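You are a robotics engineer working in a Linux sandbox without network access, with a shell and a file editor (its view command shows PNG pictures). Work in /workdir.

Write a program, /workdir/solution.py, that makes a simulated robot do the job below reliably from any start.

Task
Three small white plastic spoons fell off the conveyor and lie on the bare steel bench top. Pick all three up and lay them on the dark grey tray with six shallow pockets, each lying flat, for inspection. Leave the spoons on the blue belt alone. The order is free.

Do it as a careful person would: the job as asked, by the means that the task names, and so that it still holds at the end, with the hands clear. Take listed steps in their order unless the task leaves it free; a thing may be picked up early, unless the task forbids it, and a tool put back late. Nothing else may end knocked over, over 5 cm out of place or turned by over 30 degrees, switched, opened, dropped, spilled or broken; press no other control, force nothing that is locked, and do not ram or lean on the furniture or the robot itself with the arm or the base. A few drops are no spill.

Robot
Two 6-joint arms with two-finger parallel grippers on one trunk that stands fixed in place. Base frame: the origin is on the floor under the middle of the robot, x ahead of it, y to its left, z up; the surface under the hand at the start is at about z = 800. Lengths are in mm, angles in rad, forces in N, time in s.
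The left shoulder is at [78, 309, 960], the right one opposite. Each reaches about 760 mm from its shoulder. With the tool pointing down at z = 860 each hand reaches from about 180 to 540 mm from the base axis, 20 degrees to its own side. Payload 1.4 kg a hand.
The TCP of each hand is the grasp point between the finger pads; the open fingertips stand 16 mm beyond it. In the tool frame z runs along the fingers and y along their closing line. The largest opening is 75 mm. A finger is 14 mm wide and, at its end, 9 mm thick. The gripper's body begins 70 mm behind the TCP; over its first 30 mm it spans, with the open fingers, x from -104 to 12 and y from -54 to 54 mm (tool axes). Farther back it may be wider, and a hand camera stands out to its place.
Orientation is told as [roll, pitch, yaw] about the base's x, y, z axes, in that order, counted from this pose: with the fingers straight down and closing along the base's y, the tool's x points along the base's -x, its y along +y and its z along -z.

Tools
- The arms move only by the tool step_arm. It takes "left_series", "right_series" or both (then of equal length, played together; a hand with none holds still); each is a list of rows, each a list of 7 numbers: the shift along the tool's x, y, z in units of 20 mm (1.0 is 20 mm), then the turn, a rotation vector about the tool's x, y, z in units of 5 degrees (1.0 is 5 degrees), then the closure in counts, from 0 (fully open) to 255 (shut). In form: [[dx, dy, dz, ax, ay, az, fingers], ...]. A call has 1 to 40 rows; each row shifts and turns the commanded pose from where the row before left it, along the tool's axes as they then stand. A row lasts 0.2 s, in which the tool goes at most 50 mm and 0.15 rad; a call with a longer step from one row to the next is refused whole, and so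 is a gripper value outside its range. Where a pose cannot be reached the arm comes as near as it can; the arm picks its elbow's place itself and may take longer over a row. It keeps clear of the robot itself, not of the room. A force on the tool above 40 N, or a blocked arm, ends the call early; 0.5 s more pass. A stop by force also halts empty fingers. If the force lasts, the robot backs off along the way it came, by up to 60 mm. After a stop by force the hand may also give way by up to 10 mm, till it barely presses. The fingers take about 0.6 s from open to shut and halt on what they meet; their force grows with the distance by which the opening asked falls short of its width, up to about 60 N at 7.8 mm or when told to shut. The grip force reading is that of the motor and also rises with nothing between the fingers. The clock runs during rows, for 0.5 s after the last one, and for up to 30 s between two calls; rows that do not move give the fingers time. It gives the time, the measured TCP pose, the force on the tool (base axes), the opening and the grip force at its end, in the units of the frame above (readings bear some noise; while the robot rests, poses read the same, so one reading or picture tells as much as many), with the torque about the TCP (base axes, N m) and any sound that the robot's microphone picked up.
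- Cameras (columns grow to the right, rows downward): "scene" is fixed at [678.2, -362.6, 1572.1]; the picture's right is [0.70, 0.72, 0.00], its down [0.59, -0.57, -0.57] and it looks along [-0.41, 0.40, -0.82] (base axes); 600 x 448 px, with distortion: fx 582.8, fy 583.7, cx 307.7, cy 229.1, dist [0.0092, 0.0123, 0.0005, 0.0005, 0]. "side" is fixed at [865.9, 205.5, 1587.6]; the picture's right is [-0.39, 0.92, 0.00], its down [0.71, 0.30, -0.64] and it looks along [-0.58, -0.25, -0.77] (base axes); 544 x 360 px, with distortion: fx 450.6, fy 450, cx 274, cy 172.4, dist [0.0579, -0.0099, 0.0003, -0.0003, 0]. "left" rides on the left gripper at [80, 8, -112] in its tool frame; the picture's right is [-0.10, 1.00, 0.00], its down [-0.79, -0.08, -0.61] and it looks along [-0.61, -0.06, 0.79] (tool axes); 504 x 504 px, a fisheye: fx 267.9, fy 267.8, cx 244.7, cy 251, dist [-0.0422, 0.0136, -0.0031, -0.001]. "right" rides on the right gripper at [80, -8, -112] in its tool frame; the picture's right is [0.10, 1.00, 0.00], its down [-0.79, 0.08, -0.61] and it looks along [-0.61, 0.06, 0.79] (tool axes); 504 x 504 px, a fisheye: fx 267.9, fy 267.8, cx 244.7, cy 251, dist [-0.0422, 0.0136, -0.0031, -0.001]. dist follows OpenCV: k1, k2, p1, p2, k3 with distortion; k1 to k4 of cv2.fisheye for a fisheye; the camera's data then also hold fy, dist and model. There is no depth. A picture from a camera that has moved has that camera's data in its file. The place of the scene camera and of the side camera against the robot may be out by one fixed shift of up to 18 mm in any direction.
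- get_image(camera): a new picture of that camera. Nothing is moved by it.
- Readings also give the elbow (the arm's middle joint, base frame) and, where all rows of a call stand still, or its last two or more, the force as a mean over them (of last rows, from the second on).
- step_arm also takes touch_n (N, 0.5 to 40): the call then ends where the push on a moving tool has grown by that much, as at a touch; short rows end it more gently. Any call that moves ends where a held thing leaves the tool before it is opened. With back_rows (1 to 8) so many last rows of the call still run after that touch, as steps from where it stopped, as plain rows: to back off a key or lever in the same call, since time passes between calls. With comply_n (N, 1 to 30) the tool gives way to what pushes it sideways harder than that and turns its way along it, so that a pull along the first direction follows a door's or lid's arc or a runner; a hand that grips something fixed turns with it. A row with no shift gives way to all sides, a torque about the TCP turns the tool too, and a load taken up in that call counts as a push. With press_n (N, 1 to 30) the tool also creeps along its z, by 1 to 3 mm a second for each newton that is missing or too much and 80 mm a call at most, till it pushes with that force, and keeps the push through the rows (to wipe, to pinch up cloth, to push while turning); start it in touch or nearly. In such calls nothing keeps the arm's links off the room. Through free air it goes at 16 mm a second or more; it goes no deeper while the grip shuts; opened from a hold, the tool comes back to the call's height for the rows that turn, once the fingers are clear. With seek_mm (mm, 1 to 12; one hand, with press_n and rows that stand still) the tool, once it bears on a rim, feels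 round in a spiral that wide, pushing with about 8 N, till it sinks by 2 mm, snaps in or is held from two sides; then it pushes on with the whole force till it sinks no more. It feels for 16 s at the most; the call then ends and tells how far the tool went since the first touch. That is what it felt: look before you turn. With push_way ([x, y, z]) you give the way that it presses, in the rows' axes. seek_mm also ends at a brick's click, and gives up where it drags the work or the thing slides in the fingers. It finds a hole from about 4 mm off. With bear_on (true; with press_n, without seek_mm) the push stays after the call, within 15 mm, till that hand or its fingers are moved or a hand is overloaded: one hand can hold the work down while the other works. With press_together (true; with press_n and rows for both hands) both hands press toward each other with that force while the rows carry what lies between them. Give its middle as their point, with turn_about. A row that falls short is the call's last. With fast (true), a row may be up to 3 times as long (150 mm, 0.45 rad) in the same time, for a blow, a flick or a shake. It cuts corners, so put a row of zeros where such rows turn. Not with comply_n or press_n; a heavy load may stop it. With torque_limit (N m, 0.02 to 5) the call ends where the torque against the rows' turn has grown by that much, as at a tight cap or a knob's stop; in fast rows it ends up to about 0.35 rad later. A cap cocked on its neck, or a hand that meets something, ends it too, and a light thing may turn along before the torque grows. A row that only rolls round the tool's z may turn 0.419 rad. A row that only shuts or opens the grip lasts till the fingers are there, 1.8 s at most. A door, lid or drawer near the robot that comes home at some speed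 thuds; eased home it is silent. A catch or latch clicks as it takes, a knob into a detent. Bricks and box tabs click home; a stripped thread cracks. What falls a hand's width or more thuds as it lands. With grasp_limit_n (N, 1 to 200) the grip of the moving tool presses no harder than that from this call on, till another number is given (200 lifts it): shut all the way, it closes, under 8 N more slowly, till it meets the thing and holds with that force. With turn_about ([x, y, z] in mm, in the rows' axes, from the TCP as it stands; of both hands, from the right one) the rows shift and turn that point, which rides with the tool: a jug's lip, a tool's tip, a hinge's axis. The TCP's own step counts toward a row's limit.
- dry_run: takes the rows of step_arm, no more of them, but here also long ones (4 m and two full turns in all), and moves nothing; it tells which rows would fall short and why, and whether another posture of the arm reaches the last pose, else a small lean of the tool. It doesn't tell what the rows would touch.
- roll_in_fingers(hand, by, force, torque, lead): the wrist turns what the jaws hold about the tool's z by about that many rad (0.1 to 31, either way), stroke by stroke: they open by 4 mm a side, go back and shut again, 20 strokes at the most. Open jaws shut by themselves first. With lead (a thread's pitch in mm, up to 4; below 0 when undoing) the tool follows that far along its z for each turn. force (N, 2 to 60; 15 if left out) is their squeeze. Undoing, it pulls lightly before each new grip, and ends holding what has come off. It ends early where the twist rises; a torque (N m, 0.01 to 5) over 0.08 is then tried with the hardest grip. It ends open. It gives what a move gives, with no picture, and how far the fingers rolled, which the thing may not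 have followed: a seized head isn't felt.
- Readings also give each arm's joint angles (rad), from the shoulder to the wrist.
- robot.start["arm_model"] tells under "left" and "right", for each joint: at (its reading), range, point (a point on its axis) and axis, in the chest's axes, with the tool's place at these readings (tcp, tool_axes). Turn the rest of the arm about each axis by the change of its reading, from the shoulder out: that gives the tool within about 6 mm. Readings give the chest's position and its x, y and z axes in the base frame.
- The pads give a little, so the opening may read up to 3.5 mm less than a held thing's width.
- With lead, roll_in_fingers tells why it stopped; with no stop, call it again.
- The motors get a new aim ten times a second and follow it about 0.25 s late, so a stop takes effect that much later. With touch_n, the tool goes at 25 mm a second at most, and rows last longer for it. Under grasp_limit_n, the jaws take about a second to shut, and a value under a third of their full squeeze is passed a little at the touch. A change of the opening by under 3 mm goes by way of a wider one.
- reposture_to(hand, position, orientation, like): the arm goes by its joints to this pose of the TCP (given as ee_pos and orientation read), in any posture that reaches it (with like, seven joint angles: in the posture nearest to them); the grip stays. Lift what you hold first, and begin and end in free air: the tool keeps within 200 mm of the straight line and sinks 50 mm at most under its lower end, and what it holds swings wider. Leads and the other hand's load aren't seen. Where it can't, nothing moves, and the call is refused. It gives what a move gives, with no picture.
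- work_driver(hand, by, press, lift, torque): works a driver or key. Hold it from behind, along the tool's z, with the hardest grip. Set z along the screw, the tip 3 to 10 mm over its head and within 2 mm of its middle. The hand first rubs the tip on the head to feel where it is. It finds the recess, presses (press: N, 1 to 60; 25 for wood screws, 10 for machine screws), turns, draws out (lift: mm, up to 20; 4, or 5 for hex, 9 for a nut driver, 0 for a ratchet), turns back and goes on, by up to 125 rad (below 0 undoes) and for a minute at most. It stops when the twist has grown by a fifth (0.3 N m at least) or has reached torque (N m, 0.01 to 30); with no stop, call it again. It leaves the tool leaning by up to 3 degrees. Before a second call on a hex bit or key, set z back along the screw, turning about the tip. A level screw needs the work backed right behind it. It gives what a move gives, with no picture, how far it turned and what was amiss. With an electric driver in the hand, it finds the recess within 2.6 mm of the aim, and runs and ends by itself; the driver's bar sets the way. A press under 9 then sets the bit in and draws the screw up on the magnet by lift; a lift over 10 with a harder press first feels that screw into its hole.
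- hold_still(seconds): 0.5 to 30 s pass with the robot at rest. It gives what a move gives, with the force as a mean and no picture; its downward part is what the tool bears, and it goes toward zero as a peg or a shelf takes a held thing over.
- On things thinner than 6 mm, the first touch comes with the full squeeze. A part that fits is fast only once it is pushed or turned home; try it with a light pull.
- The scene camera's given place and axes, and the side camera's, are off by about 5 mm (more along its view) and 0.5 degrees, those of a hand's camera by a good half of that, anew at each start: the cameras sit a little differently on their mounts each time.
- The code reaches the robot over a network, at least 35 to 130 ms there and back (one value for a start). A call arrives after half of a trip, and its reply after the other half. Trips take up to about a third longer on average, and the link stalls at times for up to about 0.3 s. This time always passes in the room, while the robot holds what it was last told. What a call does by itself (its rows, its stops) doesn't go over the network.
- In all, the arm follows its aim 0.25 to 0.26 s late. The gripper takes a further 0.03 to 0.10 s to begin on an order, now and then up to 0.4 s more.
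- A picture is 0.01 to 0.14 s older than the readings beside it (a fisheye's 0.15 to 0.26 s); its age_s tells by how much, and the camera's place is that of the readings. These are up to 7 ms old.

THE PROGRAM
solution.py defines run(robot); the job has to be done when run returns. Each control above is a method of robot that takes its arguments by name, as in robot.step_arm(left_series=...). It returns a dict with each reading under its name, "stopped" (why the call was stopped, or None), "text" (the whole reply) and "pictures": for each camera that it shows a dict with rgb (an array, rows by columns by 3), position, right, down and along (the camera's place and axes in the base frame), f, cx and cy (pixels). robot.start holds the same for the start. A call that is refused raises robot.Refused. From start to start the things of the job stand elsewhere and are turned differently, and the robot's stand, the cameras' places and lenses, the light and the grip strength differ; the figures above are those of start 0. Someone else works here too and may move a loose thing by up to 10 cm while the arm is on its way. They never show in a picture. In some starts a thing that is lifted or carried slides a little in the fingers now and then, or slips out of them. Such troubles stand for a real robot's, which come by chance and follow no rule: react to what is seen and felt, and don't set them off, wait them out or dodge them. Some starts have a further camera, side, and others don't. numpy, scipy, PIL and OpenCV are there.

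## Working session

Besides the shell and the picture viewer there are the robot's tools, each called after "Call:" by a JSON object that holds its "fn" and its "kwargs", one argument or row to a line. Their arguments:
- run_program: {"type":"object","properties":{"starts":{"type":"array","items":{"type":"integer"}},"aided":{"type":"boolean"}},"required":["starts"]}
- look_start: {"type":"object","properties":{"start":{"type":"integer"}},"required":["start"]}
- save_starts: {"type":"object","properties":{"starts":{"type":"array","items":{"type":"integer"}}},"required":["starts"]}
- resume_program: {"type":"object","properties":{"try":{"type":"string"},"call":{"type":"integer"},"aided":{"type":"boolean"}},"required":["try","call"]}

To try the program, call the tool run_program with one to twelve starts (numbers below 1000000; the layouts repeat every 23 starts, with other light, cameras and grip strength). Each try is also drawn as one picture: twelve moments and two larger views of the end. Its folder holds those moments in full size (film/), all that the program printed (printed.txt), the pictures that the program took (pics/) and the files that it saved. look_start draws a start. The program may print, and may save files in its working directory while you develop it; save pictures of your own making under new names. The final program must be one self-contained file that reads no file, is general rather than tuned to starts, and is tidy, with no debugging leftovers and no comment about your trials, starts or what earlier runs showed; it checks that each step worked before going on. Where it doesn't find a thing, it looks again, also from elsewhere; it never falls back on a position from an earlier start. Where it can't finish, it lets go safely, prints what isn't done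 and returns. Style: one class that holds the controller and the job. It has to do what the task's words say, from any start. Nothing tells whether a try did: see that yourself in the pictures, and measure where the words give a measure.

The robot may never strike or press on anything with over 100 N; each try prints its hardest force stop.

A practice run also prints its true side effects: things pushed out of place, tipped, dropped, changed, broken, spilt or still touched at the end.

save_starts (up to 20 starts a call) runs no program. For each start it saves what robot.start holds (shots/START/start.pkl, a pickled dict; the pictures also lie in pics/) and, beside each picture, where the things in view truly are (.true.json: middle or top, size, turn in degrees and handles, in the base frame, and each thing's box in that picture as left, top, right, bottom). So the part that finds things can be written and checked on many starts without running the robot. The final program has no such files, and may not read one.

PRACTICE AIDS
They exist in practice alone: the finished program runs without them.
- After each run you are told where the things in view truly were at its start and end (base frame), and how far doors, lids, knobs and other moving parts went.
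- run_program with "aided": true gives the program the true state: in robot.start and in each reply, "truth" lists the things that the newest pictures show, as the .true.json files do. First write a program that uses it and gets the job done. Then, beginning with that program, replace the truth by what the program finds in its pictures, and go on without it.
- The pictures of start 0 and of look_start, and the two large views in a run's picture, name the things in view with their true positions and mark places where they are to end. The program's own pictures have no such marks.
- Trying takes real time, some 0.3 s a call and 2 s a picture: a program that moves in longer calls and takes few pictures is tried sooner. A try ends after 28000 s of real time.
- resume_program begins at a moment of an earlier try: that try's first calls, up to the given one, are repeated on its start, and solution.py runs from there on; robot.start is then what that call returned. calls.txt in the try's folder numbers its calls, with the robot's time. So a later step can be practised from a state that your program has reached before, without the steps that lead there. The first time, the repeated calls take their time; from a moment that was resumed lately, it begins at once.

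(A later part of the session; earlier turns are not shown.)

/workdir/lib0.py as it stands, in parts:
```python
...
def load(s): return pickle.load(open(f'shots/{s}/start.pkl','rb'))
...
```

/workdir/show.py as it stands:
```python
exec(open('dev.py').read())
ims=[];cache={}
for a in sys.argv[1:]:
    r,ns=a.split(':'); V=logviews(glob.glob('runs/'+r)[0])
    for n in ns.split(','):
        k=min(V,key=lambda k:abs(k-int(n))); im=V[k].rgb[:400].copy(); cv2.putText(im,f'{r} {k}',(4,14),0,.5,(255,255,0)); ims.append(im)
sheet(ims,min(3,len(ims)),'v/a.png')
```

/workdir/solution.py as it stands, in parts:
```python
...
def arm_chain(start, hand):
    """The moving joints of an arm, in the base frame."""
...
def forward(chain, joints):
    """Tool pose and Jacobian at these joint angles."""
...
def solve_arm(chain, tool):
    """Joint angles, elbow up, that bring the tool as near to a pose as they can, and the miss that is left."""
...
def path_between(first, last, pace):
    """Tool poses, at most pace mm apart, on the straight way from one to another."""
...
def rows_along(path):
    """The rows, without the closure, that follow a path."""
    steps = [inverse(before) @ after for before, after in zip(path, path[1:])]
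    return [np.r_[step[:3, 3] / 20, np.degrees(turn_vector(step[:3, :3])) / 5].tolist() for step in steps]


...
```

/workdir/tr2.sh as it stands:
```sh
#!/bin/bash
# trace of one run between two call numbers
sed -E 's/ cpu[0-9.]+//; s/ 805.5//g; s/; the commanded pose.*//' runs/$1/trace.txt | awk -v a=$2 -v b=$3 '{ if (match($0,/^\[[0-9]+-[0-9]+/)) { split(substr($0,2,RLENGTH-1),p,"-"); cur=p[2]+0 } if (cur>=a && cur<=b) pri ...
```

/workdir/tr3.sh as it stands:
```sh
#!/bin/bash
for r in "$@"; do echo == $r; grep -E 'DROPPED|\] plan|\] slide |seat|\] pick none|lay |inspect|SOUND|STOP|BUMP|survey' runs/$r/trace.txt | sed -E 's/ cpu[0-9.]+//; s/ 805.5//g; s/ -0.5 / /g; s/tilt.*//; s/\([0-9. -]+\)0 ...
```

Call:
{"fn": "run_program", "kwargs": {
  "starts": [17,11,9,10,13],
  "aided": true
}}

```text
start 17: the program ran to its end; ended at 595 s after 329 calls; force stops 0; side effects: none; picture: runs/036_start17/film.png
truly, at the start (base frame, mm): plastic spoon middle [350.0, 135.0, 803.0], turned 110.0 degrees; sample tray middle [323.0, -30.0, 805.0], turned 73.0 degrees; plastic spoon middle [271.0, -306.0, 803.0], turned 97.0 degrees; plastic spoon middle [287.0, -172.0, 803.0], turned -98.0 degrees; sample cup middle [486.0, 300.0, 828.0], turned -90.0 degrees; scrap cup middle [525.0, -485.0, 828.0], turned -90.0 degrees; measuring wheel middle [665.0, -6.0, 932.0], turned to -0.0 degrees (shut 0.0, open 360.0); catch tray middle [604.0, -171.0, 825.0], turned -90.0 degrees; encoder arm middle [681.0, 32.0, 929.0], turned to -0.0 degrees (shut 0.0, open 100.0); start button middle [522.0, -605.0, 874.0], slid to -0.0 (shut 0.0, open 4.0); tare key middle [473.0, 407.0, 836.0], slid to -0.0 (shut 0.0, open 2.0)
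truly, at the end (base frame, mm): plastic spoon middle [310.0, -66.0, 808.0], turned 74.0 degrees; sample tray middle [322.0, -32.0, 805.0], turned 73.0 degrees; plastic spoon middle [296.0, 16.0, 808.0], turned -110.0 degrees; plastic spoon middle [275.0, -55.0, 808.0], turned -107.0 degrees; tare key middle [473.0, 407.0, 836.0], slid to -0.0 (shut 0.0, open 2.0); sample cup middle [486.0, 300.0, 828.0], turned -90.0 degrees; bench scale middle [541.0, 450.0, 821.0], turned -90.0 degrees; scrap cup middle [525.0, -485.0, 828.0], turned -90.0 degrees; tub lid middle [611.0, 305.0, 856.0], turned -90.0 degrees; batch tub middle [611.0, 305.0, 829.0], turned -90.0 degrees; start button middle [522.0, -605.0, 874.0], slid to -0.0 (shut 0.0, open 4.0); batch card middle [491.0, 625.0, 801.0], turned -86.0 degrees; catch tray middle [604.0, -171.0, 825.0], turned -90.0 degrees; scorched spoon middle [614.0, -506.0, 807.0], turned 86.0 degrees
truly, parts that move: measuring wheel turns from 0 (shut) to 360 (open) degrees: -0 at the start, -0 to -0 on the way, -0 at the end; encoder arm turns from 0 (shut) to 100 (open) degrees: -0 at the start, -0 to -0 on the way, -0 at the end; start button slides from 0 (shut) to 4 (open) mm: -0 at the start, -0 to -0 on the way, -0 at the end; tare key slides from 0 (shut) to 2 (open) mm: -0 at the start, -0 to -0 on the way, -0 at the end; pressure knob turns from 0 (shut) to 180 (open) degrees: 180 at the start, 180 to 180 on the way, 180 at the end; speed dial turns from 0 (shut) to 120 (open) degrees: 0 at the start, 0 to 0 on the way, 0 at the end; stop button slides from 0 (shut) to 4 (open) mm: -0 at the start, -0 to -0 on the way, -0 at the end
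Done: all three spoons lie flat in pockets of the tray.

start 11: the program ran to its end; ended at 536 s after 295 calls; force stops 0; side effects: none; picture: runs/036_start11/film.png
truly, at the start (base frame, mm): plastic spoon middle [410.0, 226.0, 803.0], turned -15.0 degrees; sample tray middle [398.0, 6.0, 805.0], turned 116.0 degrees; plastic spoon middle [321.0, -155.0, 803.0], turned 22.0 degrees; plastic spoon middle [322.0, -257.0, 803.0], turned -73.0 degrees; sample cup middle [490.0, 350.0, 828.0], turned -90.0 degrees; measuring wheel middle [715.0, 44.0, 932.0], turned to -0.0 degrees (shut 0.0, open 360.0); tub lid middle [615.0, 355.0, 856.0], turned -90.0 degrees; encoder arm middle [731.0, 81.0, 929.0], turned to -0.0 degrees (shut 0.0, open 100.0); tare key middle [477.0, 457.0, 836.0], slid to -0.0 (shut 0.0, open 2.0); batch tub middle [615.0, 355.0, 829.0], turned -90.0 degrees; scrap cup middle [575.0, -435.0, 828.0], turned -90.0 degrees; catch tray middle [654.0, -121.0, 825.0], turned -90.0 degrees
truly, at the end (base frame, mm): plastic spoon middle [383.0, 38.0, 808.0], turned -62.0 degrees; sample tray middle [398.0, 6.0, 805.0], turned 116.0 degrees; plastic spoon middle [378.0, -41.0, 808.0], turned 116.0 degrees; plastic spoon middle [347.0, 21.0, 808.0], turned 115.0 degrees; sample cup middle [490.0, 350.0, 828.0], turned -90.0 degrees; tare key middle [477.0, 457.0, 836.0], slid to -0.0 (shut 0.0, open 2.0); scrap cup middle [575.0, -435.0, 828.0], turned -90.0 degrees; bench scale middle [545.0, 500.0, 821.0], turned -90.0 degrees; tub lid middle [615.0, 355.0, 856.0], turned -90.0 degrees; batch tub middle [615.0, 355.0, 829.0], turned -90.0 degrees; start button middle [572.0, -555.0, 874.0], slid to -0.0 (shut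 0.0, open 4.0); stop button middle [572.0, -625.0, 874.0], slid to -0.0 (shut 0.0, open 4.0)
truly, parts that move: measuring wheel turns from 0 (shut) to 360 (open) degrees: -0 at the start, -0 to -0 on the way, -0 at the end; encoder arm turns from 0 (shut) to 100 (open) degrees: -0 at the start, -0 to -0 on the way, -0 at the end; tare key slides from 0 (shut) to 2 (open) mm: -0 at the start, -0 to -0 on the way, -0 at the end; start button slides from 0 (shut) to 4 (open) mm: -0 at the start, -0 to -0 on the way, -0 at the end; speed dial turns from 0 (shut) to 120 (open) degrees: 0 at the start, 0 to 0 on the way, 0 at the end; stop button slides from 0 (shut) to 4 (open) mm: -0 at the start, -0 to -0 on the way, -0 at the end; direction switch turns from 0 (shut) to 60 (open) degrees: 0 at the start, 0 to 0 on the way, 0 at the end
Done: all three spoons lie flat in pockets of the tray.

start 9: the program ran to its end; ended at 851 s after 474 calls; force stops 0; side effects: none; picture: runs/036_start9/film.png
truly, at the start (base frame, mm): plastic spoon middle [400.0, 232.0, 803.0], turned 168.0 degrees; sample tray middle [377.0, -71.0, 805.0], turned 88.0 degrees; plastic spoon middle [455.0, -257.0, 803.0], turned -62.0 degrees; plastic spoon middle [391.0, -315.0, 803.0], turned -61.0 degrees; scrap cup middle [625.0, -485.0, 828.0], turned -90.0 degrees; catch tray middle [704.0, -171.0, 825.0], turned -90.0 degrees; sample cup middle [591.0, 300.0, 828.0], turned -90.0 degrees
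truly, at the end (base frame, mm): plastic spoon middle [380.0, -32.0, 808.0], turned -92.0 degrees; sample tray middle [378.0, -71.0, 805.0], turned 88.0 degrees; plastic spoon middle [416.0, -36.0, 808.0], turned -89.0 degrees; plastic spoon middle [338.0, -33.0, 808.0], turned -90.0 degrees; tare key middle [578.0, 407.0, 836.0], slid to -0.0 (shut 0.0, open 2.0); sample cup middle [591.0, 300.0, 828.0], turned -90.0 degrees; scrap cup middle [625.0, -485.0, 828.0], turned -90.0 degrees; bench scale middle [646.0, 450.0, 821.0], turned -90.0 degrees
truly, parts that move: tare key slides from 0 (shut) to 2 (open) mm: -0 at the start, -0 to -0 on the way, -0 at the end; encoder arm turns from 0 (shut) to 100 (open) degrees: -0 at the start, -0 to -0 on the way, -0 at the end; measuring wheel turns from 0 (shut) to 360 (open) degrees: -0 at the start, -0 to -0 on the way, -0 at the end; start button slides from 0 (shut) to 4 (open) mm: -0 at the start, -0 to -0 on the way, -0 at the end; speed dial turns from 0 (shut) to 120 (open) degrees: 0 at the start, 0 to 0 on the way, 0 at the end; stop button slides from 0 (shut) to 4 (open) mm: -0 at the start, -0 to -0 on the way, -0 at the end
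Done: all three spoons lie flat in pockets of the tray.

start 10: the program ran to its end; ended at 510 s after 341 calls; force stops 0; side effects: none; picture: runs/036_start10/film.png
truly, at the start (base frame, mm): plastic spoon middle [422.0, 236.0, 803.0], turned 69.0 degrees; sample tray middle [363.0, 57.0, 805.0], turned 172.0 degrees; plastic spoon middle [358.0, -78.0, 803.0], turned 90.0 degrees; plastic spoon middle [343.0, -238.0, 803.0], turned 87.0 degrees; tare key middle [499.0, 457.0, 836.0], slid to -0.0 (shut 0.0, open 2.0); sample cup middle [512.0, 350.0, 828.0], turned -90.0 degrees; bench scale middle [567.0, 500.0, 821.0], turned -90.0 degrees; catch tray middle [654.0, -121.0, 825.0], turned -90.0 degrees; batch card middle [517.0, 675.0, 801.0], turned -86.0 degrees; measuring wheel middle [715.0, 44.0, 932.0], turned to -0.0 degrees (shut 0.0, open 360.0); tub lid middle [637.0, 355.0, 856.0], turned -90.0 degrees; batch tub middle [637.0, 355.0, 829.0], turned -90.0 degrees; scrap cup middle [575.0, -435.0, 828.0], turned -90.0 degrees
truly, at the end (base frame, mm): plastic spoon middle [333.0, 100.0, 808.0], turned 172.0 degrees; sample tray middle [363.0, 57.0, 805.0], turned 172.0 degrees; plastic spoon middle [399.0, 52.0, 808.0], turned 172.0 degrees; plastic spoon middle [404.0, 91.0, 808.0], turned 172.0 degrees; sample cup middle [512.0, 350.0, 828.0], turned -90.0 degrees; tare key middle [499.0, 457.0, 836.0], slid to -0.0 (shut 0.0, open 2.0); scrap cup middle [575.0, -435.0, 828.0], turned -90.0 degrees; bench scale middle [567.0, 500.0, 821.0], turned -90.0 degrees; tub lid middle [637.0, 355.0, 856.0], turned -90.0 degrees; start button middle [572.0, -555.0, 874.0], slid to -0.0 (shut 0.0, open 4.0); batch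 tub middle [637.0, 355.0, 829.0], turned -90.0 degrees
truly, parts that move: tare key slides from 0 (shut) to 2 (open) mm: -0 at the start, -0 to -0 on the way, -0 at the end; measuring wheel turns from 0 (shut) to 360 (open) degrees: -0 at the start, -0 to -0 on the way, -0 at the end; start button slides from 0 (shut) to 4 (open) mm: -0 at the start, -0 to -0 on the way, -0 at the end; encoder arm turns from 0 (shut) to 100 (open) degrees: -0 at the start, -0 to -0 on the way, -0 at the end; speed dial turns from 0 (shut) to 120 (open) degrees: 0 at the start, 0 to 0 on the way, 0 at the end; stop button slides from 0 (shut) to 4 (open) mm: -0 at the start, -0 to -0 on the way, -0 at the end
Done: all three spoons lie flat in pockets of the tray.

start 13: the program ran to its end; ended at 620 s after 405 calls; force stops 1, the hardest at 40 N; side effects: none; picture: runs/036_start13/film.png
truly, at the start (base frame, mm): plastic spoon middle [317.0, 291.0, 803.0], turned -99.0 degrees; sample tray middle [342.0, 67.0, 805.0], turned 157.0 degrees; plastic spoon middle [340.0, -209.0, 803.0], turned 59.0 degrees; plastic spoon middle [285.0, -120.0, 803.0], turned -132.0 degrees; catch tray middle [654.0, -71.0, 825.0], turned -90.0 degrees; scrap cup middle [575.0, -385.0, 828.0], turned -90.0 degrees; sample cup middle [521.0, 400.0, 828.0], turned -90.0 degrees; measuring wheel middle [715.0, 94.0, 932.0], turned to -0.0 degrees (shut 0.0, open 360.0)
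truly, at the end (base frame, mm): plastic spoon middle [360.0, 16.0, 808.0], turned 155.0 degrees; sample tray middle [342.0, 67.0, 805.0], turned 157.0 degrees; plastic spoon middle [379.0, 52.0, 808.0], turned -20.0 degrees; plastic spoon middle [392.0, 88.0, 808.0], turned 157.0 degrees; sample cup middle [521.0, 400.0, 828.0], turned -90.0 degrees; tare key middle [508.0, 507.0, 836.0], slid to -0.0 (shut 0.0, open 2.0); scrap cup middle [575.0, -385.0, 828.0], turned -90.0 degrees; start button middle [572.0, -505.0, 874.0], slid to -0.0 (shut 0.0, open 4.0); tub lid middle [646.0, 405.0, 856.0], turned -90.0 degrees; stop button middle [572.0, -575.0, 874.0], slid to -0.0 (shut 0.0, open 4.0); bench scale middle [576.0, 550.0, 821.0], turned -90.0 degrees; batch tub middle [646.0, 405.0, 829.0], turned -90.0 degrees; speed dial middle [645.0, -505.0, 883.0], turned to 0.0 degrees (shut 0.0, open 120.0)
truly, parts that move: measuring wheel turns from 0 (shut) to 360 (open) degrees: -0 at the start, -0 to -0 on the way, -0 at the end; start button slides from 0 (shut) to 4 (open) mm: -0 at the start, -0 to -0 on the way, -0 at the end; stop button slides from 0 (shut) to 4 (open) mm: -0 at the start, -0 to -0 on the way, -0 at the end; speed dial turns from 0 (shut) to 120 (open) degrees: 0 at the start, 0 to 0 on the way, 0 at the end; tare key slides from 0 (shut) to 2 (open) mm: -0 at the start, -0 to -0 on the way, -0 at the end; encoder arm turns from 0 (shut) to 100 (open) degrees: -0 at the start, -0 to -0 on the way, -0 at the end; direction switch turns from 0 (shut) to 60 (open) degrees: 0 at the start, 0 to 0 on the way, 0 at the end; main switch turns from 0 (shut) to 90 (open) degrees: 90 at the start, 90 to 90 on the way, 90 at the end
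Done: all three spoons lie flat in pockets of the tray.
```

```bash
cd /workdir && W=150 ./tr3.sh 036_start13 036_start9 036_start17 036_start11 036_start10 | grep -v -E '\] lay True|survey'
```

```text
== 036_start13
[42-45]  laid  | (296 296 -98)0.40/0 (270 -118 -130)0.77/0 (332 -199 59)0.67/0 
[45-45] plan right (332 -199 59) turned -0 lean 0 cost 0.24
DROPPED at tray coords [-86.87  37.61]
[77-81]  laid  | (296 296 -98)0.40/0 (270 -118 -130)0.77/0 (409 -0 -37)0.43/0
[81-81] plan right (270 -118 -130) turned 180 lean 0 cost 0.18
DROPPED at tray coords [-0.93 69.08]
[109-112]  laid  | (296 296 -98)0.40/0 (409 -0 -37)0.43/0 (307 1 174)0.73/0
[112-112] plan left (409 -0 -37) turned -0 lean 0 cost 0.34
   STOP 117 stopped in row 9 (left hand): the force on the tool passed its limit at 40 N (the readings are from after the stop)
[117-117] bumped BUMP [9.0, -8.0, 1.5] [0.15, 0.1, 0.0]
[117-117] bumped BUMP [9.0, -8.0, 1.5] [0.15, 0.1, 0.0]
[112-117] pick none
[122-122] plan none
[125-144] slide right (305 1 174) -> (311 -24 175)
[144-149]  laid [3](79 -24 91)FASKEW0.36 | (296 296 -98)0.40/0 (305 1 174)0.80/1 
[152-152] seat drag 0 nudges 1
[152-152] seat drag 0 nudges 2
[152-152] seat drag 0 nudges 3
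[152-152] seat drag 0 nudges 4
[152-152] seat drag 0 nudges 5
[152-152] seat drag 0 nudges 6
[152-152] plan left (314 -25 174) turned 180 lean 0 cost 0.10
[191-196]  laid [0] | (296 296 -98)0.40/0 (411 -4 -32)0.42/1 
[196-196] plan right (411 -4 -32) turned -0 lean 0 cost 0.37
[196-262] pick none
[267-267] plan none
[270-304] slide right (417 -3 -29) -> (425 -14 -32)
[304-309]  laid [0] | (296 296 -98)0.40/0 (417 -3 -29)0.56/3 
[312-312] plan left (436 -16 -28) turned -0 lean 14 cost 0.76
[364-368]  laid [0] [1] | (296 296 -98)0.40/0 
[371-371] plan left (296 296 -98) turned 180 lean 0 cost 0.28
[400-404]  laid [0] [2] [1] | 
== 036_start9
[43-46]  laid  | (383 236 168)0.77/0 (385 -318 -61)0.55/0 (449 -260 -61)0.68/0 
[46-46] plan right (449 -260 -61) turned -0 lean 0 cost 0.24
DROPPED at tray coords [95.51 20.65]
[77-80]  laid  | (383 236 168)0.77/0 (384 -321 -62)0.66/0 (345 24 16)0.44/0
[80-80] plan left (383 236 168) turned 180 lean 0 cost 0.21
DROPPED at tray coords [ 83.94 -51.17]
[109-113]  laid  | (384 -321 -62)0.66/0 (345 21 16)0.79/0 (425 16 163)0.60/0
[113-113] plan right (384 -321 -62) turned -0 lean 0 cost 0.19
   STOP 134 stopped in row 8 (right hand): the held thing left the tool
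[132-137] lay False
[143-146]  laid  | (345 21 16)0.79/0 (425 16 163)0.60/0 (357 -253 -102)0.67/0
[146-146] plan right (357 -253 -102) turned 180 lean 0 cost 0.25
[173-177]  laid [5] | (345 21 16)0.79/0 (425 16 163)0.60/0
[177-177] plan none
[182-201] slide right (343 24 17) -> (362 32 16)
[201-213]  laid [5] | (343 24 17)0.69/1 (424 15 162)0.59/0 
[216-216] plan none
[221-244] slide left (422 16 164) -> (425 35 162)
[244-249]  laid [5] | (359 30 17)0.76/1 
[253-253] plan none
[257-280] slide left (424 33 168) -> (436 52 170)
[280-286]  laid [5] | (358 32 17)0.73/1 (424 33 168)0.71/2
[289-289] plan right (434 48 170) turned 180 lean 20 cost 1.27 STUB
[348-352]  laid [5] [4] | (358 32 17)0.73/1
[352-352] plan none
[356-376] slide left (357 31 16) -> (371 45 17)
[376-382]  laid [5] [4] | (357 31 16)0.72/2 
[385-385] plan none
[388-408] slide left (371 43 16) -> (391 50 17)
[408-413]  laid [5] [4] | (371 43 16)0.65/3
[416-416] plan left (388 47 16) turned -0 lean 7 cost 0.73
   STOP 437 stopped in row 14 (left hand): the held thing left the tool
[435-440] lay False
[446-449]  laid [5] [4] [3](47 -40 -155)ASKEW0.57 | 
[449-468] slide right (407 -24 814 -72) -> (406 -40 816 -92)
[468-473]  laid [5] [4] [3] | 
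[449-473] seat drag 7 nudges 1
== 036_start17
[42-45]  laid  | (341 140 110)0.63/0 (262 -303 97)0.72/0 (279 -178 -96)0.69/0 
[45-45] plan right (262 -303 97) turned 180 lean 0 cost 0.23
[45-52] pick none
[56-56] plan right (279 -178 -96) turned 180 lean 0 cost 0.13
DROPPED at tray coords [89.68  2 ]
[83-86]  laid  | (341 140 110)0.63/0 (264 -304 97)0.77/1 (251 -396 99)0.67/0 (350 60 -96)0.40/0
[86-86] plan left (341 140 110) turned 180 lean 0 cost 0.17
DROPPED at tray coords [ 93  -13.62]
[115-119]  laid  | (264 -304 97)0.77/1 (251 -396 99)0.67/0 (345 64 -97)0.69/0 (373 64 84)0.69/0
[119-119] plan right (264 -304 97) turned 180 lean 0 cost 0.23
[119-123] pick none
[127-127] plan right (252 -396 99) turned 180 lean 0 cost 0.11
[155-159]  laid [5] | (345 64 -97)0.69/0 (373 64 84)0.69/0
[159-159] plan none
[164-186] slide left (342 62 -96) -> (340 84 -98)
[186-191]  laid [5] | (342 62 -96)0.67/1 (369 61 81)0.65/0
[195-195] plan none
[198-218] slide left (341 84 -99) -> (368 129 -99)
[218-223]  laid [5] | (371 63 83)0.65/0 (341 84 -99)0.79/1
[226-226] plan left (366 128 -102) turned -0 lean 0 cost 0.32
[258-262]  laid [5] [2] | (369 62 81)0.60/0
[262-262] plan none
[265-283] slide left (370 62 88) -> (387 73 78)
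[283-288]  laid [5] [2] | (370 62 88)0.69/1 
[291-291] plan left (382 72 76) turned 180 lean 0 cost 0.32
[323-328]  laid [5] [1] [2] | 
== 036_start11
[38-42]  laid  | (407 222 -16)0.76/0 (314 -155 22)0.79/0 (311 -265 -73)0.67/0 
[42-42] plan right (311 -265 -73) turned -0 lean 0 cost 0.41
[42-49] pick none
[53-53] plan right (314 -155 22) turned -0 lean 0 cost 0.17
DROPPED at tray coords [-84.17  -4.83]
[80-83]  laid  | (407 222 -16)0.76/0 (312 -269 -74)0.77/1 (385 -325 -71)0.65/0 (442 -72 19)0.71/0
[83-83] plan left (407 222 -16) turned -0 lean 0 cost 0.16
DROPPED at tray coords [ 49.72 -77.61]
[112-115]  laid  | (312 -269 -74)0.77/1 (385 -325 -71)0.65/0 (442 -72 19)0.71/0 (438 82 -82)0.74/0
[115-115] plan right (312 -269 -74) turned -0 lean 0 cost 0.41
[115-119] pick none
[123-123] plan right (385 -325 -71) turned -0 lean 0 cost 0.34
[150-154]  laid [5] | (442 -72 19)0.71/0 (438 82 -82)0.74/0
[154-154] plan none
[158-179] slide left (437 83 -81) -> (455 92 -82)
[179-185]  laid [5] | (442 -72 19)0.71/0 (437 83 -81)0.79/1
[188-188] plan left (456 91 -82) turned -0 lean 0 cost 0.29
[224-228]  laid [5] [4] | (442 -72 19)0.71/0
[228-228] plan none
[233-251] slide right (437 -70 19) -> (444 -92 19)
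[251-256]  laid [5] [4] | (437 -70 19)0.83/1
[259-259] plan right (446 -94 24) turned -0 lean 0 cost 0.37
[290-294]  laid [2] [5] [4] | 
== 036_start10
[41-44]  laid  | (435 237 69)0.58/0 (366 -75 89)0.78/0 (350 -234 86)0.63/0 
[44-44] plan left (435 237 69) turned 180 lean 0 cost 0.44
DROPPED at tray coords [-69.14 -81 ]
[71-74]  laid  | (366 -75 89)0.78/0 (350 -234 86)0.63/0 (455 127 172)0.63/0
[74-74] plan right (350 -234 86) turned -0 lean 0 cost 0.29
   STOP 96 stopped in row 16 (right hand): the held thing left the tool
[102-105]  laid  | (366 -75 89)0.78/0 (455 127 172)0.63/0
[105-105] plan right (366 -75 89) turned -0 lean 0 cost 0.20
   STOP 148 stopped in row 6 (right hand): the held thing left the tool
[146-151] lay False
[157-160]  laid  | (455 127 172)0.63/0 (352 -61 24)0.61/0 (315 -46 93)0.71/0 (358 -29 107)0.64/0
[160-160] plan left (315 -46 93) turned -160 lean 0 cost 2.02
[221-225]  laid [0] | (455 127 172)0.63/0 (352 -61 24)0.61/0 (358 -29 107)0.64/0
[225-225] plan left (358 -29 107) turned 180 lean 0 cost 0.05
[272-276]  laid [0] [1] | (455 127 172)0.63/0 (352 -61 24)0.61/0 
[276-276] plan none
[279-298] slide left (455 128 171) -> (444 148 172)
[298-304]  laid [0] [1] | (455 128 171)0.75/1 (352 -61 24)0.61/0 
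[307-307] plan left (448 148 170) turned 180 lean 0 cost 0.18
[336-340]  laid [3] [0] [1] | (352 -61 24)0.61/0 
```

```bash
cd /workdir && ./tr2.sh 036_start13 112 122; echo; ./tr2.sh 036_start13 196 262; python show.py 036_start13:116,121,200,207,225,262
```

```text
[112-112 t198] measure_tray right q0.99 n276 d232 (327.6 74.7 811.4 158) tilt [ 0.1 -0.1]
[109-112 t198] inspect_tray True laid  | (296.0 296.4 -98)0.40/0 (516.8 -380.4 173)0.31/0 (409.4 -0.7 -37)0.43/0 (307.3 1.5 174)0.73/0
[112-112 t198] plan left (409.4 -0.7 -37) turned -0 lean 0 cost 0.34
   STOP 117 stopped in row 9 (left hand): the force on the tool passed its limit at 40 N (the readings are from after the stop)
[117-117 t215] bumped BUMP [9.0, -8.0, 1.5] [0.15, 0.1, 0.0]
[117-117 t215] bumped BUMP [9.0, -8.0, 1.5] [0.15, 0.1, 0.0]
[116-117 t215] go FAILED left (419.9 -16.3 837.0 -15) [-17.1  13.4  10.6] [2.9 4.  2.2] deg
[116-117 t215] settle [-17.1  13.4   4.6] [2.9 4.  2.2] deg F [9.0, -8.0, 1.5]
[112-117 t215] pick none
[122-122 t221] plan none

[196-196 t352] measure_tray left q0.95 n289 d232 (328.1 73.1 811.1 158) tilt [ 0.1 -0.1]
[191-196 t352] inspect_tray True laid [0] | (296.0 296.4 -98)0.40/0 (516.8 -380.4 173)0.31/0 (411.1 -4.8 -32)0.42/1 (405.0 39.5 69)0.32/0F (173.7 24.9
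[196-196 t352] plan right (411.1 -4.8 -32) turned -0 lean 0 cost 0.37
[196-197 t360] set_fingers right 40.0 -> 39.7 f 0.1 at (248.8 -332.5 991.1 -0)
[202-209 t377] settle [ 0.6 -0.2 -0.7] [-0.1  0.2 -0.1] deg F [-3.5, -2.4, -1.6]
     match 0.31 (396.3 3.1 -20) moved (-3.6 2.9 0.0 -1)
[211-213 t380] settle [-0.  -0.6 -0.2] [-0.   0.4  0.2] deg F [1.3, 0.3, 0.1]
     match 0.33 (392.6 -2.9 -38) moved (-1.4 -6.9 0.0 -18)
[215-216 t382] settle [-1.2  0.   0.8] [ 2.7 -2.9 -0.5] deg F [-0.1, 0.1, 0.4]
     match 0.37 (396.0 -1.8 -25) moved (2.0 2.9 0.0 13)
[219-225 t390] touch_down h 0.4 [-0.4 -0.1 -0.3] [ 0.4 -0.4 -0.1] deg F [-3.2, -3.0, -0.4]
     match 0.33 (401.0 2.7 805.9 -24) moved (2.7 6.2 0.0 1)
[227-229 t393] settle [-0.   0.6 -0.2] [-0.   0.2  0.2] deg F [2.2, 1.2, 0.5]
     match 0.31 (405.5 -1.9 805.9 -22) moved (5.9 -2.4 0.0 2)
[231-237 t400] settle [ 0.3  0.8 -0. ] [-0.3  0.5 -0.2] deg F [-5.3, -4.2, -1.4]
     match 0.31 (405.5 -3.1 805.9 -26) moved (0.5 -1.1 0.0 -3)
[239-247 t407] touch_down h -0.2 [ 0.6 -1.   0.2] [-0.5  0.8  0. ] deg F [-2.6, -1.7, 1.5]
     match 0.31 (411.9 -1.0 805.6 -15) moved (4.9 4.6 0.0 10)
[249-251 t411] settle [ 0.4 -0.3  1.9] [-0.1  0.3 -0.1] deg F [0.3, -0.2, 0.7]
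     match 0.32 (404.5 -1.5 805.6 -26) moved (-7.0 -2.4 0.0 -10)
[253-257 t417] settle [0.3 0.7 0.4] [ 1.8 -2.5  0. ] deg F [-1.2, -0.9, 0.8]
     match 0.33 (396.7 0.7 805.6 -19) moved (-8.0 -1.4 0.0 7)
[259-260 t419] settle [ 0.5  0.9 -0.1] [ 2.  -2.7 -0. ] deg F [-8.0, -7.4, -0.4]
     match 0.30 (398.8 2.1 805.6 -36) moved (1.5 2.0 0.0 -17)
[196-262 t420] pick none
```

View /workdir/v/a.png

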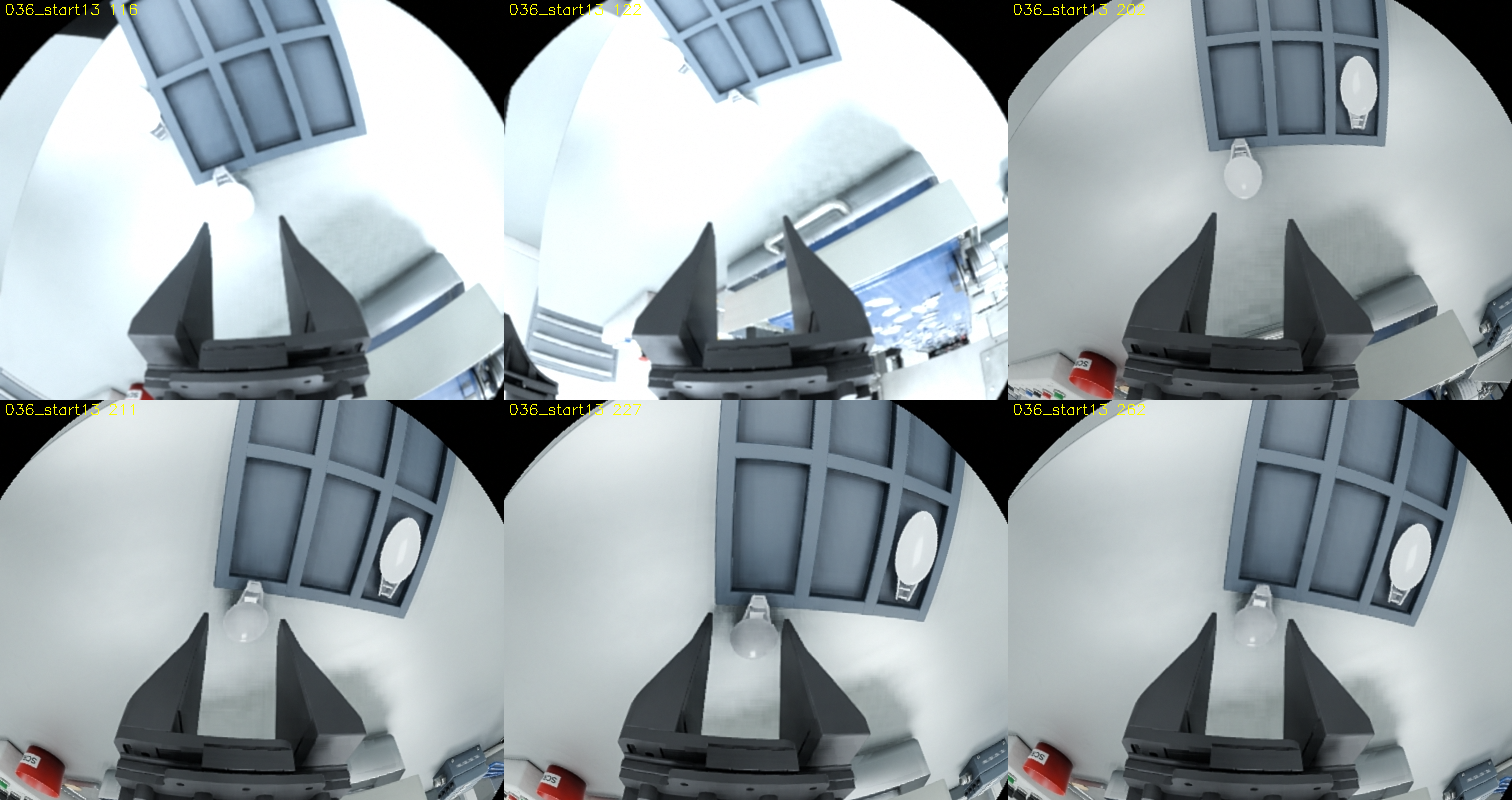

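```bash
cd /workdir && cat > t66.py <<'EOF'
exec(open('dev.py').read()); exec(open('src/d_job.py').read())
L=pickle.load(open('runs/'+sys.argv[1]+'/log.pkl','rb')); h=sys.argv[2]; a,b=map(int,sys.argv[3:5])
n=0
for t,o in L[1:]:
    if t=='drive' and a<=o['n']<=b: print('    want',(o['q']+o['change']).round(3),o['a'],o['k'])
    if t in('view','drive'): continue
    n+=1
    if a<=n<=b and h+'_ee_pos' in o: print(n,t,o['clock'],o[h+'_ee_pos'],o[h+'_orientation'],o[h+'_joint angles'],o[h+'_ft_force'],o[h+'_ft_torque'],o[h+'_elbow'])
EOF
python t66.py 036_start13 left 112 119; python t66.py 035_start11 right 143 150
```

```text
113 step_arm 205.9 [270.4, 332.0, 989.7] [0.0, -0.117, 0.049] [-0.141, -0.166, 0.0, 1.925, 1.267, 1.56, -0.093] [0.0, -0.4, 0.4] [0.06, 0.01, -0.01] [35.5, 298.1, 1222.0]
    want [-0.116 -0.131  1.899  1.345  1.599 -0.159] (40.0,) {}
114 step_arm 209.3 [419.9, -28.2, 877.5] [-0.017, -0.124, -0.611] [0.728, 1.059, 0.0, 0.625, 1.332, 1.567, 0.115] [-9.9, 9.0, -2.0] [-0.01, -0.04, 0.01] [247.8, 129.9, 1088.1]
    want [0.728 1.073 0.617 1.348 1.567 0.108] (30.0,) {}
115 hold_still 210.3 [419.6, -28.0, 877.5] [-0.017, -0.124, -0.611] [0.728, 1.056, 0.0, 0.63, 1.33, 1.567, 0.115] [-9.7, 9.6, -2.3] [-0.05, -0.15, 0.08] [246.9, 136.9, 1091.0]
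117 step_arm 215.4 [445.8, -55.9, 831.0] [-0.08, -0.171, -0.267] [0.71, 1.215, 0.0, 0.506, 1.232, 1.571, 0.435] [9.0, -8.0, 1.5] [0.15, 0.1, 0.0] [262.6, 125.4, 1052.2]
    want [0.706 1.199 0.506 1.333 1.567 0.472] (5.0,) {'touch_n': 24.0}
118 step_arm 217.3 [414.0, -58.0, 906.3] [-0.1, -0.194, -0.267] [0.75, 0.993, 0.0, 0.635, 1.293, 1.573, 0.475] [9.2, -7.9, 1.5] [-0.05, 0.01, -0.02] [236.4, 136.1, 1104.4]
    want [0.754 1.005 0.636 1.311 1.575 0.48 ] (15.0,) {}
119 step_arm 219.1 [406.9, -24.7, 977.6] [-0.026, -0.457, -0.684] [0.749, 0.548, 0.0, 1.154, 0.981, 1.574, 0.058] [2.7, -2.3, 1.7] [0.03, 0.0, 0.03] [172.1, 192.0, 1185.8]
    want [0.745 0.552 1.158 0.979 1.571 0.052] (30.0,) {}
143 step_arm 229.3 [324.8, -145.8, 817.0] [0.016, -0.108, 0.354] [0.506, 0.375, 0.0, 2.047, 0.609, 1.571, 0.152] [-0.9, -0.4, 3.6] [-0.1, 0.0, -0.01] [161.8, -245.0, 1206.2]
144 step_arm 230.5 [324.7, -144.9, 848.1] [0.019, -0.12, 0.356] [0.508, 0.304, 0.0, 2.004, 0.712, 1.569, 0.15] [2.5, 1.0, -2.0] [-0.01, -0.04, 0.0] [146.3, -252.8, 1210.6]
    want [0.506 0.307 1.986 0.739 1.571 0.151] (15.0,) {}
145 step_arm 232.7 [461.5, 1.5, 845.3] [0.061, -0.033, -0.449] [0.567, 1.094, 0.0, 0.695, 1.281, 1.567, 1.016] [-11.2, -7.3, -0.7] [0.0, -0.07, 0.07] [276.3, -164.1, 1081.2]
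    want [0.572 1.096 0.699 1.283 1.57  1.015] (30.0,) {}
146 step_arm 234.0 [455.8, -2.0, 836.3] [0.035, -0.017, -0.449] [0.569, 1.105, 0.0, 0.714, 1.286, 1.567, 1.016] [-3.6, -2.2, -1.2] [0.0, 0.0, 0.05] [277.7, -163.3, 1078.9]
147 step_arm 235.2 [484.2, 17.2, 882.3] [0.162, -0.094, -0.456] [0.571, 1.133, 0.0, 0.478, 1.344, 1.567, 1.019] [-12.0, -8.4, -4.1] [0.46, -0.78, 0.03] [277.1, -160.2, 1071.0]
    want [0.568 1.127 0.529 1.447 1.567 1.017] (15.0,) {}
148 step_arm 236.4 [486.7, 18.8, 884.5] [0.173, -0.101, -0.457] [0.571, 1.131, 0.0, 0.473, 1.337, 1.567, 1.019] [-11.1, -7.3, -4.4] [0.51, -0.83, 0.03] [277.1, -160.2, 1071.0]
149 step_arm 237.2 [501.6, 28.1, 881.0] [0.227, -0.134, -0.463] [0.569, 1.168, 0.0, 0.422, 1.29, 1.567, 1.018] [-25.3, -16.6, -10.8] [0.98, -1.5, 0.01] [281.7, -158.4, 1065.0]
    want [0.57  1.202 0.271 1.465 1.567 1.019] (15.0,) {}
150 step_arm 237.9 [506.1, 30.2, 865.2] [0.228, -0.138, -0.464] [0.569, 1.178, 0.0, 0.464, 1.23, 1.569, 1.018] [11.3, 7.6, -0.8] [0.07, -0.11, -0.02] [282.3, -159.6, 1062.7]
    want [0.647 0.566 1.147 1.016 1.572 0.031] (30.0,) {}
```

```bash
cd /workdir && cp solution.py /tmp/sol_harness3.py && cat src/[a-d]_*.py > solution.py && cat >> solution.py <<'EOF'


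def run(robot):
    np.set_printoptions(precision=3, suppress=True, linewidth=200)
    import pickle
    st = pickle.load(open('/workdir/runs/036_start13/log.pkl','rb'))[0][1] if 'arm_model' not in robot.start else robot.start
    ch = arm_chain(st, 'left')
    q0 = np.array([0.728, 1.056, 0.63, 1.33, 1.567, 0.115]); q1 = np.array([0.706, 1.199, 0.506, 1.333, 1.567, 0.472])
    path = path_between(forward(ch, q0)[0], forward(ch, q1)[0], 5.0)
    for k, row in enumerate(rows_along(path)):
        o = robot.step_arm(left_series=[row + [119]])
        print(k, o['left_ee_pos'], o['left_joint angles'], solve_arm(ch, path[k + 1])[0], o['left_ft_force'], o['left_ft_torque'], (o['stopped'] or '')[:60])
        if o['stopped']: break
    for c in ('scene', 'side', 'left', 'right'):
        try: robot.get_image(camera=c)
        except Exception as e: print(c, e)
EOF
cat mkresume.py | head -30
```

```text
import pickle,sys
S=pickle.load(open(f'runs/{sys.argv[1]}/log.pkl','rb'))[0][1]
extra={k:S[k] for k in ('arm_model','chest axes','chest position')}
src=''.join(open(f).read() for f in ['src/a_head.py','src/b_tray.py','src/c_spoon.py','src/d_job.py','src/z_dev.py']+sys.argv[2:])
src+=f'''

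_EXTRA = {extra!r}
_run2 = run
class _R:
    def __init__(s, r):
        s._r = r; s.Refused = r.Refused; s.start = dict(r.hold_still(seconds=0.5)); s.start.update(_EXTRA)
    def __getattr__(s, n): return getattr(s._r, n)
def run(robot): _run2(_R(robot))
'''
open('solution.py','w').write(src)
```

```bash
cd /workdir && python - <<'EOF'
import pickle
S=pickle.load(open('runs/036_start13/log.pkl','rb'))[0][1]
extra={k:S[k] for k in ('arm_model','chest axes','chest position')}
s=open('solution.py').read()
i=s.index("    import pickle\n    st ="); j=s.index("    ch = arm_chain(st")
open('solution.py','w').write(s[:i]+f"    st = {extra!r}\n"+s[j:])
EOF
python -c "import ast;ast.parse(open('/workdir/solution.py').read())"
```

```text
(no output)
```

Call:
{"fn": "resume_program", "kwargs": {
  "try": "036_start13",
  "call": 116
}}

```text
start 13: the program ran to its end; ended at 216 s after 11 calls; force stops 1, the hardest at 40 N; side effects: none; picture: runs/037_start13/film.png
truly, at the start (base frame, mm): plastic spoon middle [317.0, 291.0, 803.0], turned -99.0 degrees; sample tray middle [342.0, 67.0, 805.0], turned 157.0 degrees; plastic spoon middle [340.0, -209.0, 803.0], turned 59.0 degrees; plastic spoon middle [285.0, -120.0, 803.0], turned -132.0 degrees; catch tray middle [654.0, -71.0, 825.0], turned -90.0 degrees; scrap cup middle [575.0, -385.0, 828.0], turned -90.0 degrees; sample cup middle [521.0, 400.0, 828.0], turned -90.0 degrees; measuring wheel middle [715.0, 94.0, 932.0], turned to -0.0 degrees (shut 0.0, open 360.0)
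truly, at the end (base frame, mm): plastic spoon middle [317.0, 291.0, 803.0], turned -99.0 degrees; sample tray middle [342.0, 67.0, 805.0], turned 157.0 degrees; plastic spoon middle [417.0, -3.0, 807.0], turned -53.0 degrees; plastic spoon middle [323.0, -7.0, 803.0], turned 174.0 degrees; catch tray middle [654.0, -71.0, 825.0], turned -90.0 degrees; measuring wheel middle [715.0, 94.0, 932.0], turned to -0.0 degrees (shut 0.0, open 360.0); encoder arm middle [731.0, 131.0, 929.0], turned to -0.0 degrees (shut 0.0, open 100.0); scrap cup middle [575.0, -385.0, 828.0], turned -90.0 degrees; start button middle [572.0, -505.0, 874.0], slid to -0.0 (shut 0.0, open 4.0); stop button middle [572.0, -575.0, 874.0], slid to -0.0 (shut 0.0, open 4.0); inspection dish middle [695.0, -375.0, 808.0], turned -90.0 degrees; scorched spoon middle [664.0, -406.0, 807.0], turned 86.0 degrees; speed dial middle [645.0, -505.0, 883.0], turned to 0.0 degrees (shut 0.0, open 120.0); sample cup middle [521.0, 400.0, 828.0], turned -90.0 degrees
truly, parts that move: measuring wheel turns from 0 (shut) to 360 (open) degrees: -0 at the start, -0 to -0 on the way, -0 at the end; start button slides from 0 (shut) to 4 (open) mm: -0 at the start, -0 to -0 on the way, -0 at the end; stop button slides from 0 (shut) to 4 (open) mm: -0 at the start, -0 to -0 on the way, -0 at the end; speed dial turns from 0 (shut) to 120 (open) degrees: 0 at the start, 0 to 0 on the way, 0 at the end; tare key slides from 0 (shut) to 2 (open) mm: -0 at the start, -0 to -0 on the way, -0 at the end; encoder arm turns from 0 (shut) to 100 (open) degrees: -0 at the start, -0 to -0 on the way, -0 at the end; direction switch turns from 0 (shut) to 60 (open) degrees: 0 at the start, 0 to 0 on the way, 0 at the end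; main switch turns from 0 (shut) to 90 (open) degrees: 90 at the start, 90 to 90 on the way, 90 at the end
0 [427.7, -36.0, 870.8] [0.726, 1.094, 0.0, 0.579, 1.314, 1.567, 0.147] [0.726 1.073 0.615 1.331 1.568 0.155] [-2.7, 2.2, -1.0] [-0.24, -0.29, 0.0] 
1 [429.2, -40.6, 865.1] [0.728, 1.117, 0.0, 0.56, 1.306, 1.569, 0.185] [0.723 1.091 0.596 1.335 1.568 0.194] [0.4, 0.2, -1.2] [-0.22, -0.3, -0.04] 
2 [435.2, -46.0, 861.9] [0.724, 1.136, 0.0, 0.536, 1.288, 1.567, 0.22] [0.721 1.109 0.58  1.336 1.569 0.234] [-5.2, 4.6, -1.7] [-0.33, -0.48, -0.04] 
3 [444.8, -56.3, 861.6] [0.724, 1.157, 0.0, 0.496, 1.257, 1.567, 0.26] [0.718 1.125 0.565 1.338 1.569 0.274] [-11.0, 10.7, -3.7] [-0.65, -0.72, -0.07] 
4 [444.5, -57.3, 856.0] [0.723, 1.171, 0.0, 0.492, 1.257, 1.567, 0.302] [0.716 1.141 0.55  1.338 1.569 0.313] [-9.3, 8.1, -2.5] [-0.58, -0.71, -0.06] 
5 [447.7, -61.6, 850.7] [0.721, 1.182, 0.0, 0.496, 1.229, 1.567, 0.34] [0.713 1.157 0.537 1.338 1.569 0.353] [-17.0, 15.1, -6.8] [-0.71, -0.82, -0.07] 
6 [444.7, -58.8, 827.3] [0.719, 1.232, 0.0, 0.487, 1.23, 1.571, 0.377] [0.711 1.172 0.526 1.337 1.568 0.393] [6.1, -5.9, -0.6] [-0.02, -0.06, 0.05] stopped in row 1 (left hand): the force on the tool passed i
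```

```bash
cd /workdir && ls runs/037_start13/pics runs/037_start13/film; python - <<'EOF'
import cv2,numpy as np,glob
fs=sorted(glob.glob('/workdir/runs/037_start13/pics/*.png'))[-4:]
a=[cv2.imread(f) for f in fs]
a=[cv2.resize(x,(int(x.shape[1]*560/x.shape[0]),560)) for x in a]
W=max(a[0].shape[1]+a[1].shape[1],a[2].shape[1]+a[3].shape[1])
pad=lambda x: np.pad(x,((0,0),(0,W-x.shape[1]),(0,0)))
print(fs); cv2.imwrite('/workdir/v/a.png',np.vstack([pad(np.hstack(a[:2])),pad(np.hstack(a[2:]))]))
EOF
```

```text
runs/037_start13/film:
00_0s.png
01_12s.png
02_26s.png
03_45s.png
04_84s.png
05_99s.png
06_111s.png
07_126s.png
08_153s.png
09_181s.png
10_209s.png
11_216s.png

runs/037_start13/pics:
139_left.json
139_left.png
147_scene.json
147_scene.png
148_side.json
148_side.png
149_left.json
149_left.png
150_right.json
150_right.png
['/workdir/runs/037_start13/pics/147_scene.png', '/workdir/runs/037_start13/pics/148_side.png', '/workdir/runs/037_start13/pics/149_left.png', '/workdir/runs/037_start13/pics/150_right.png']
```

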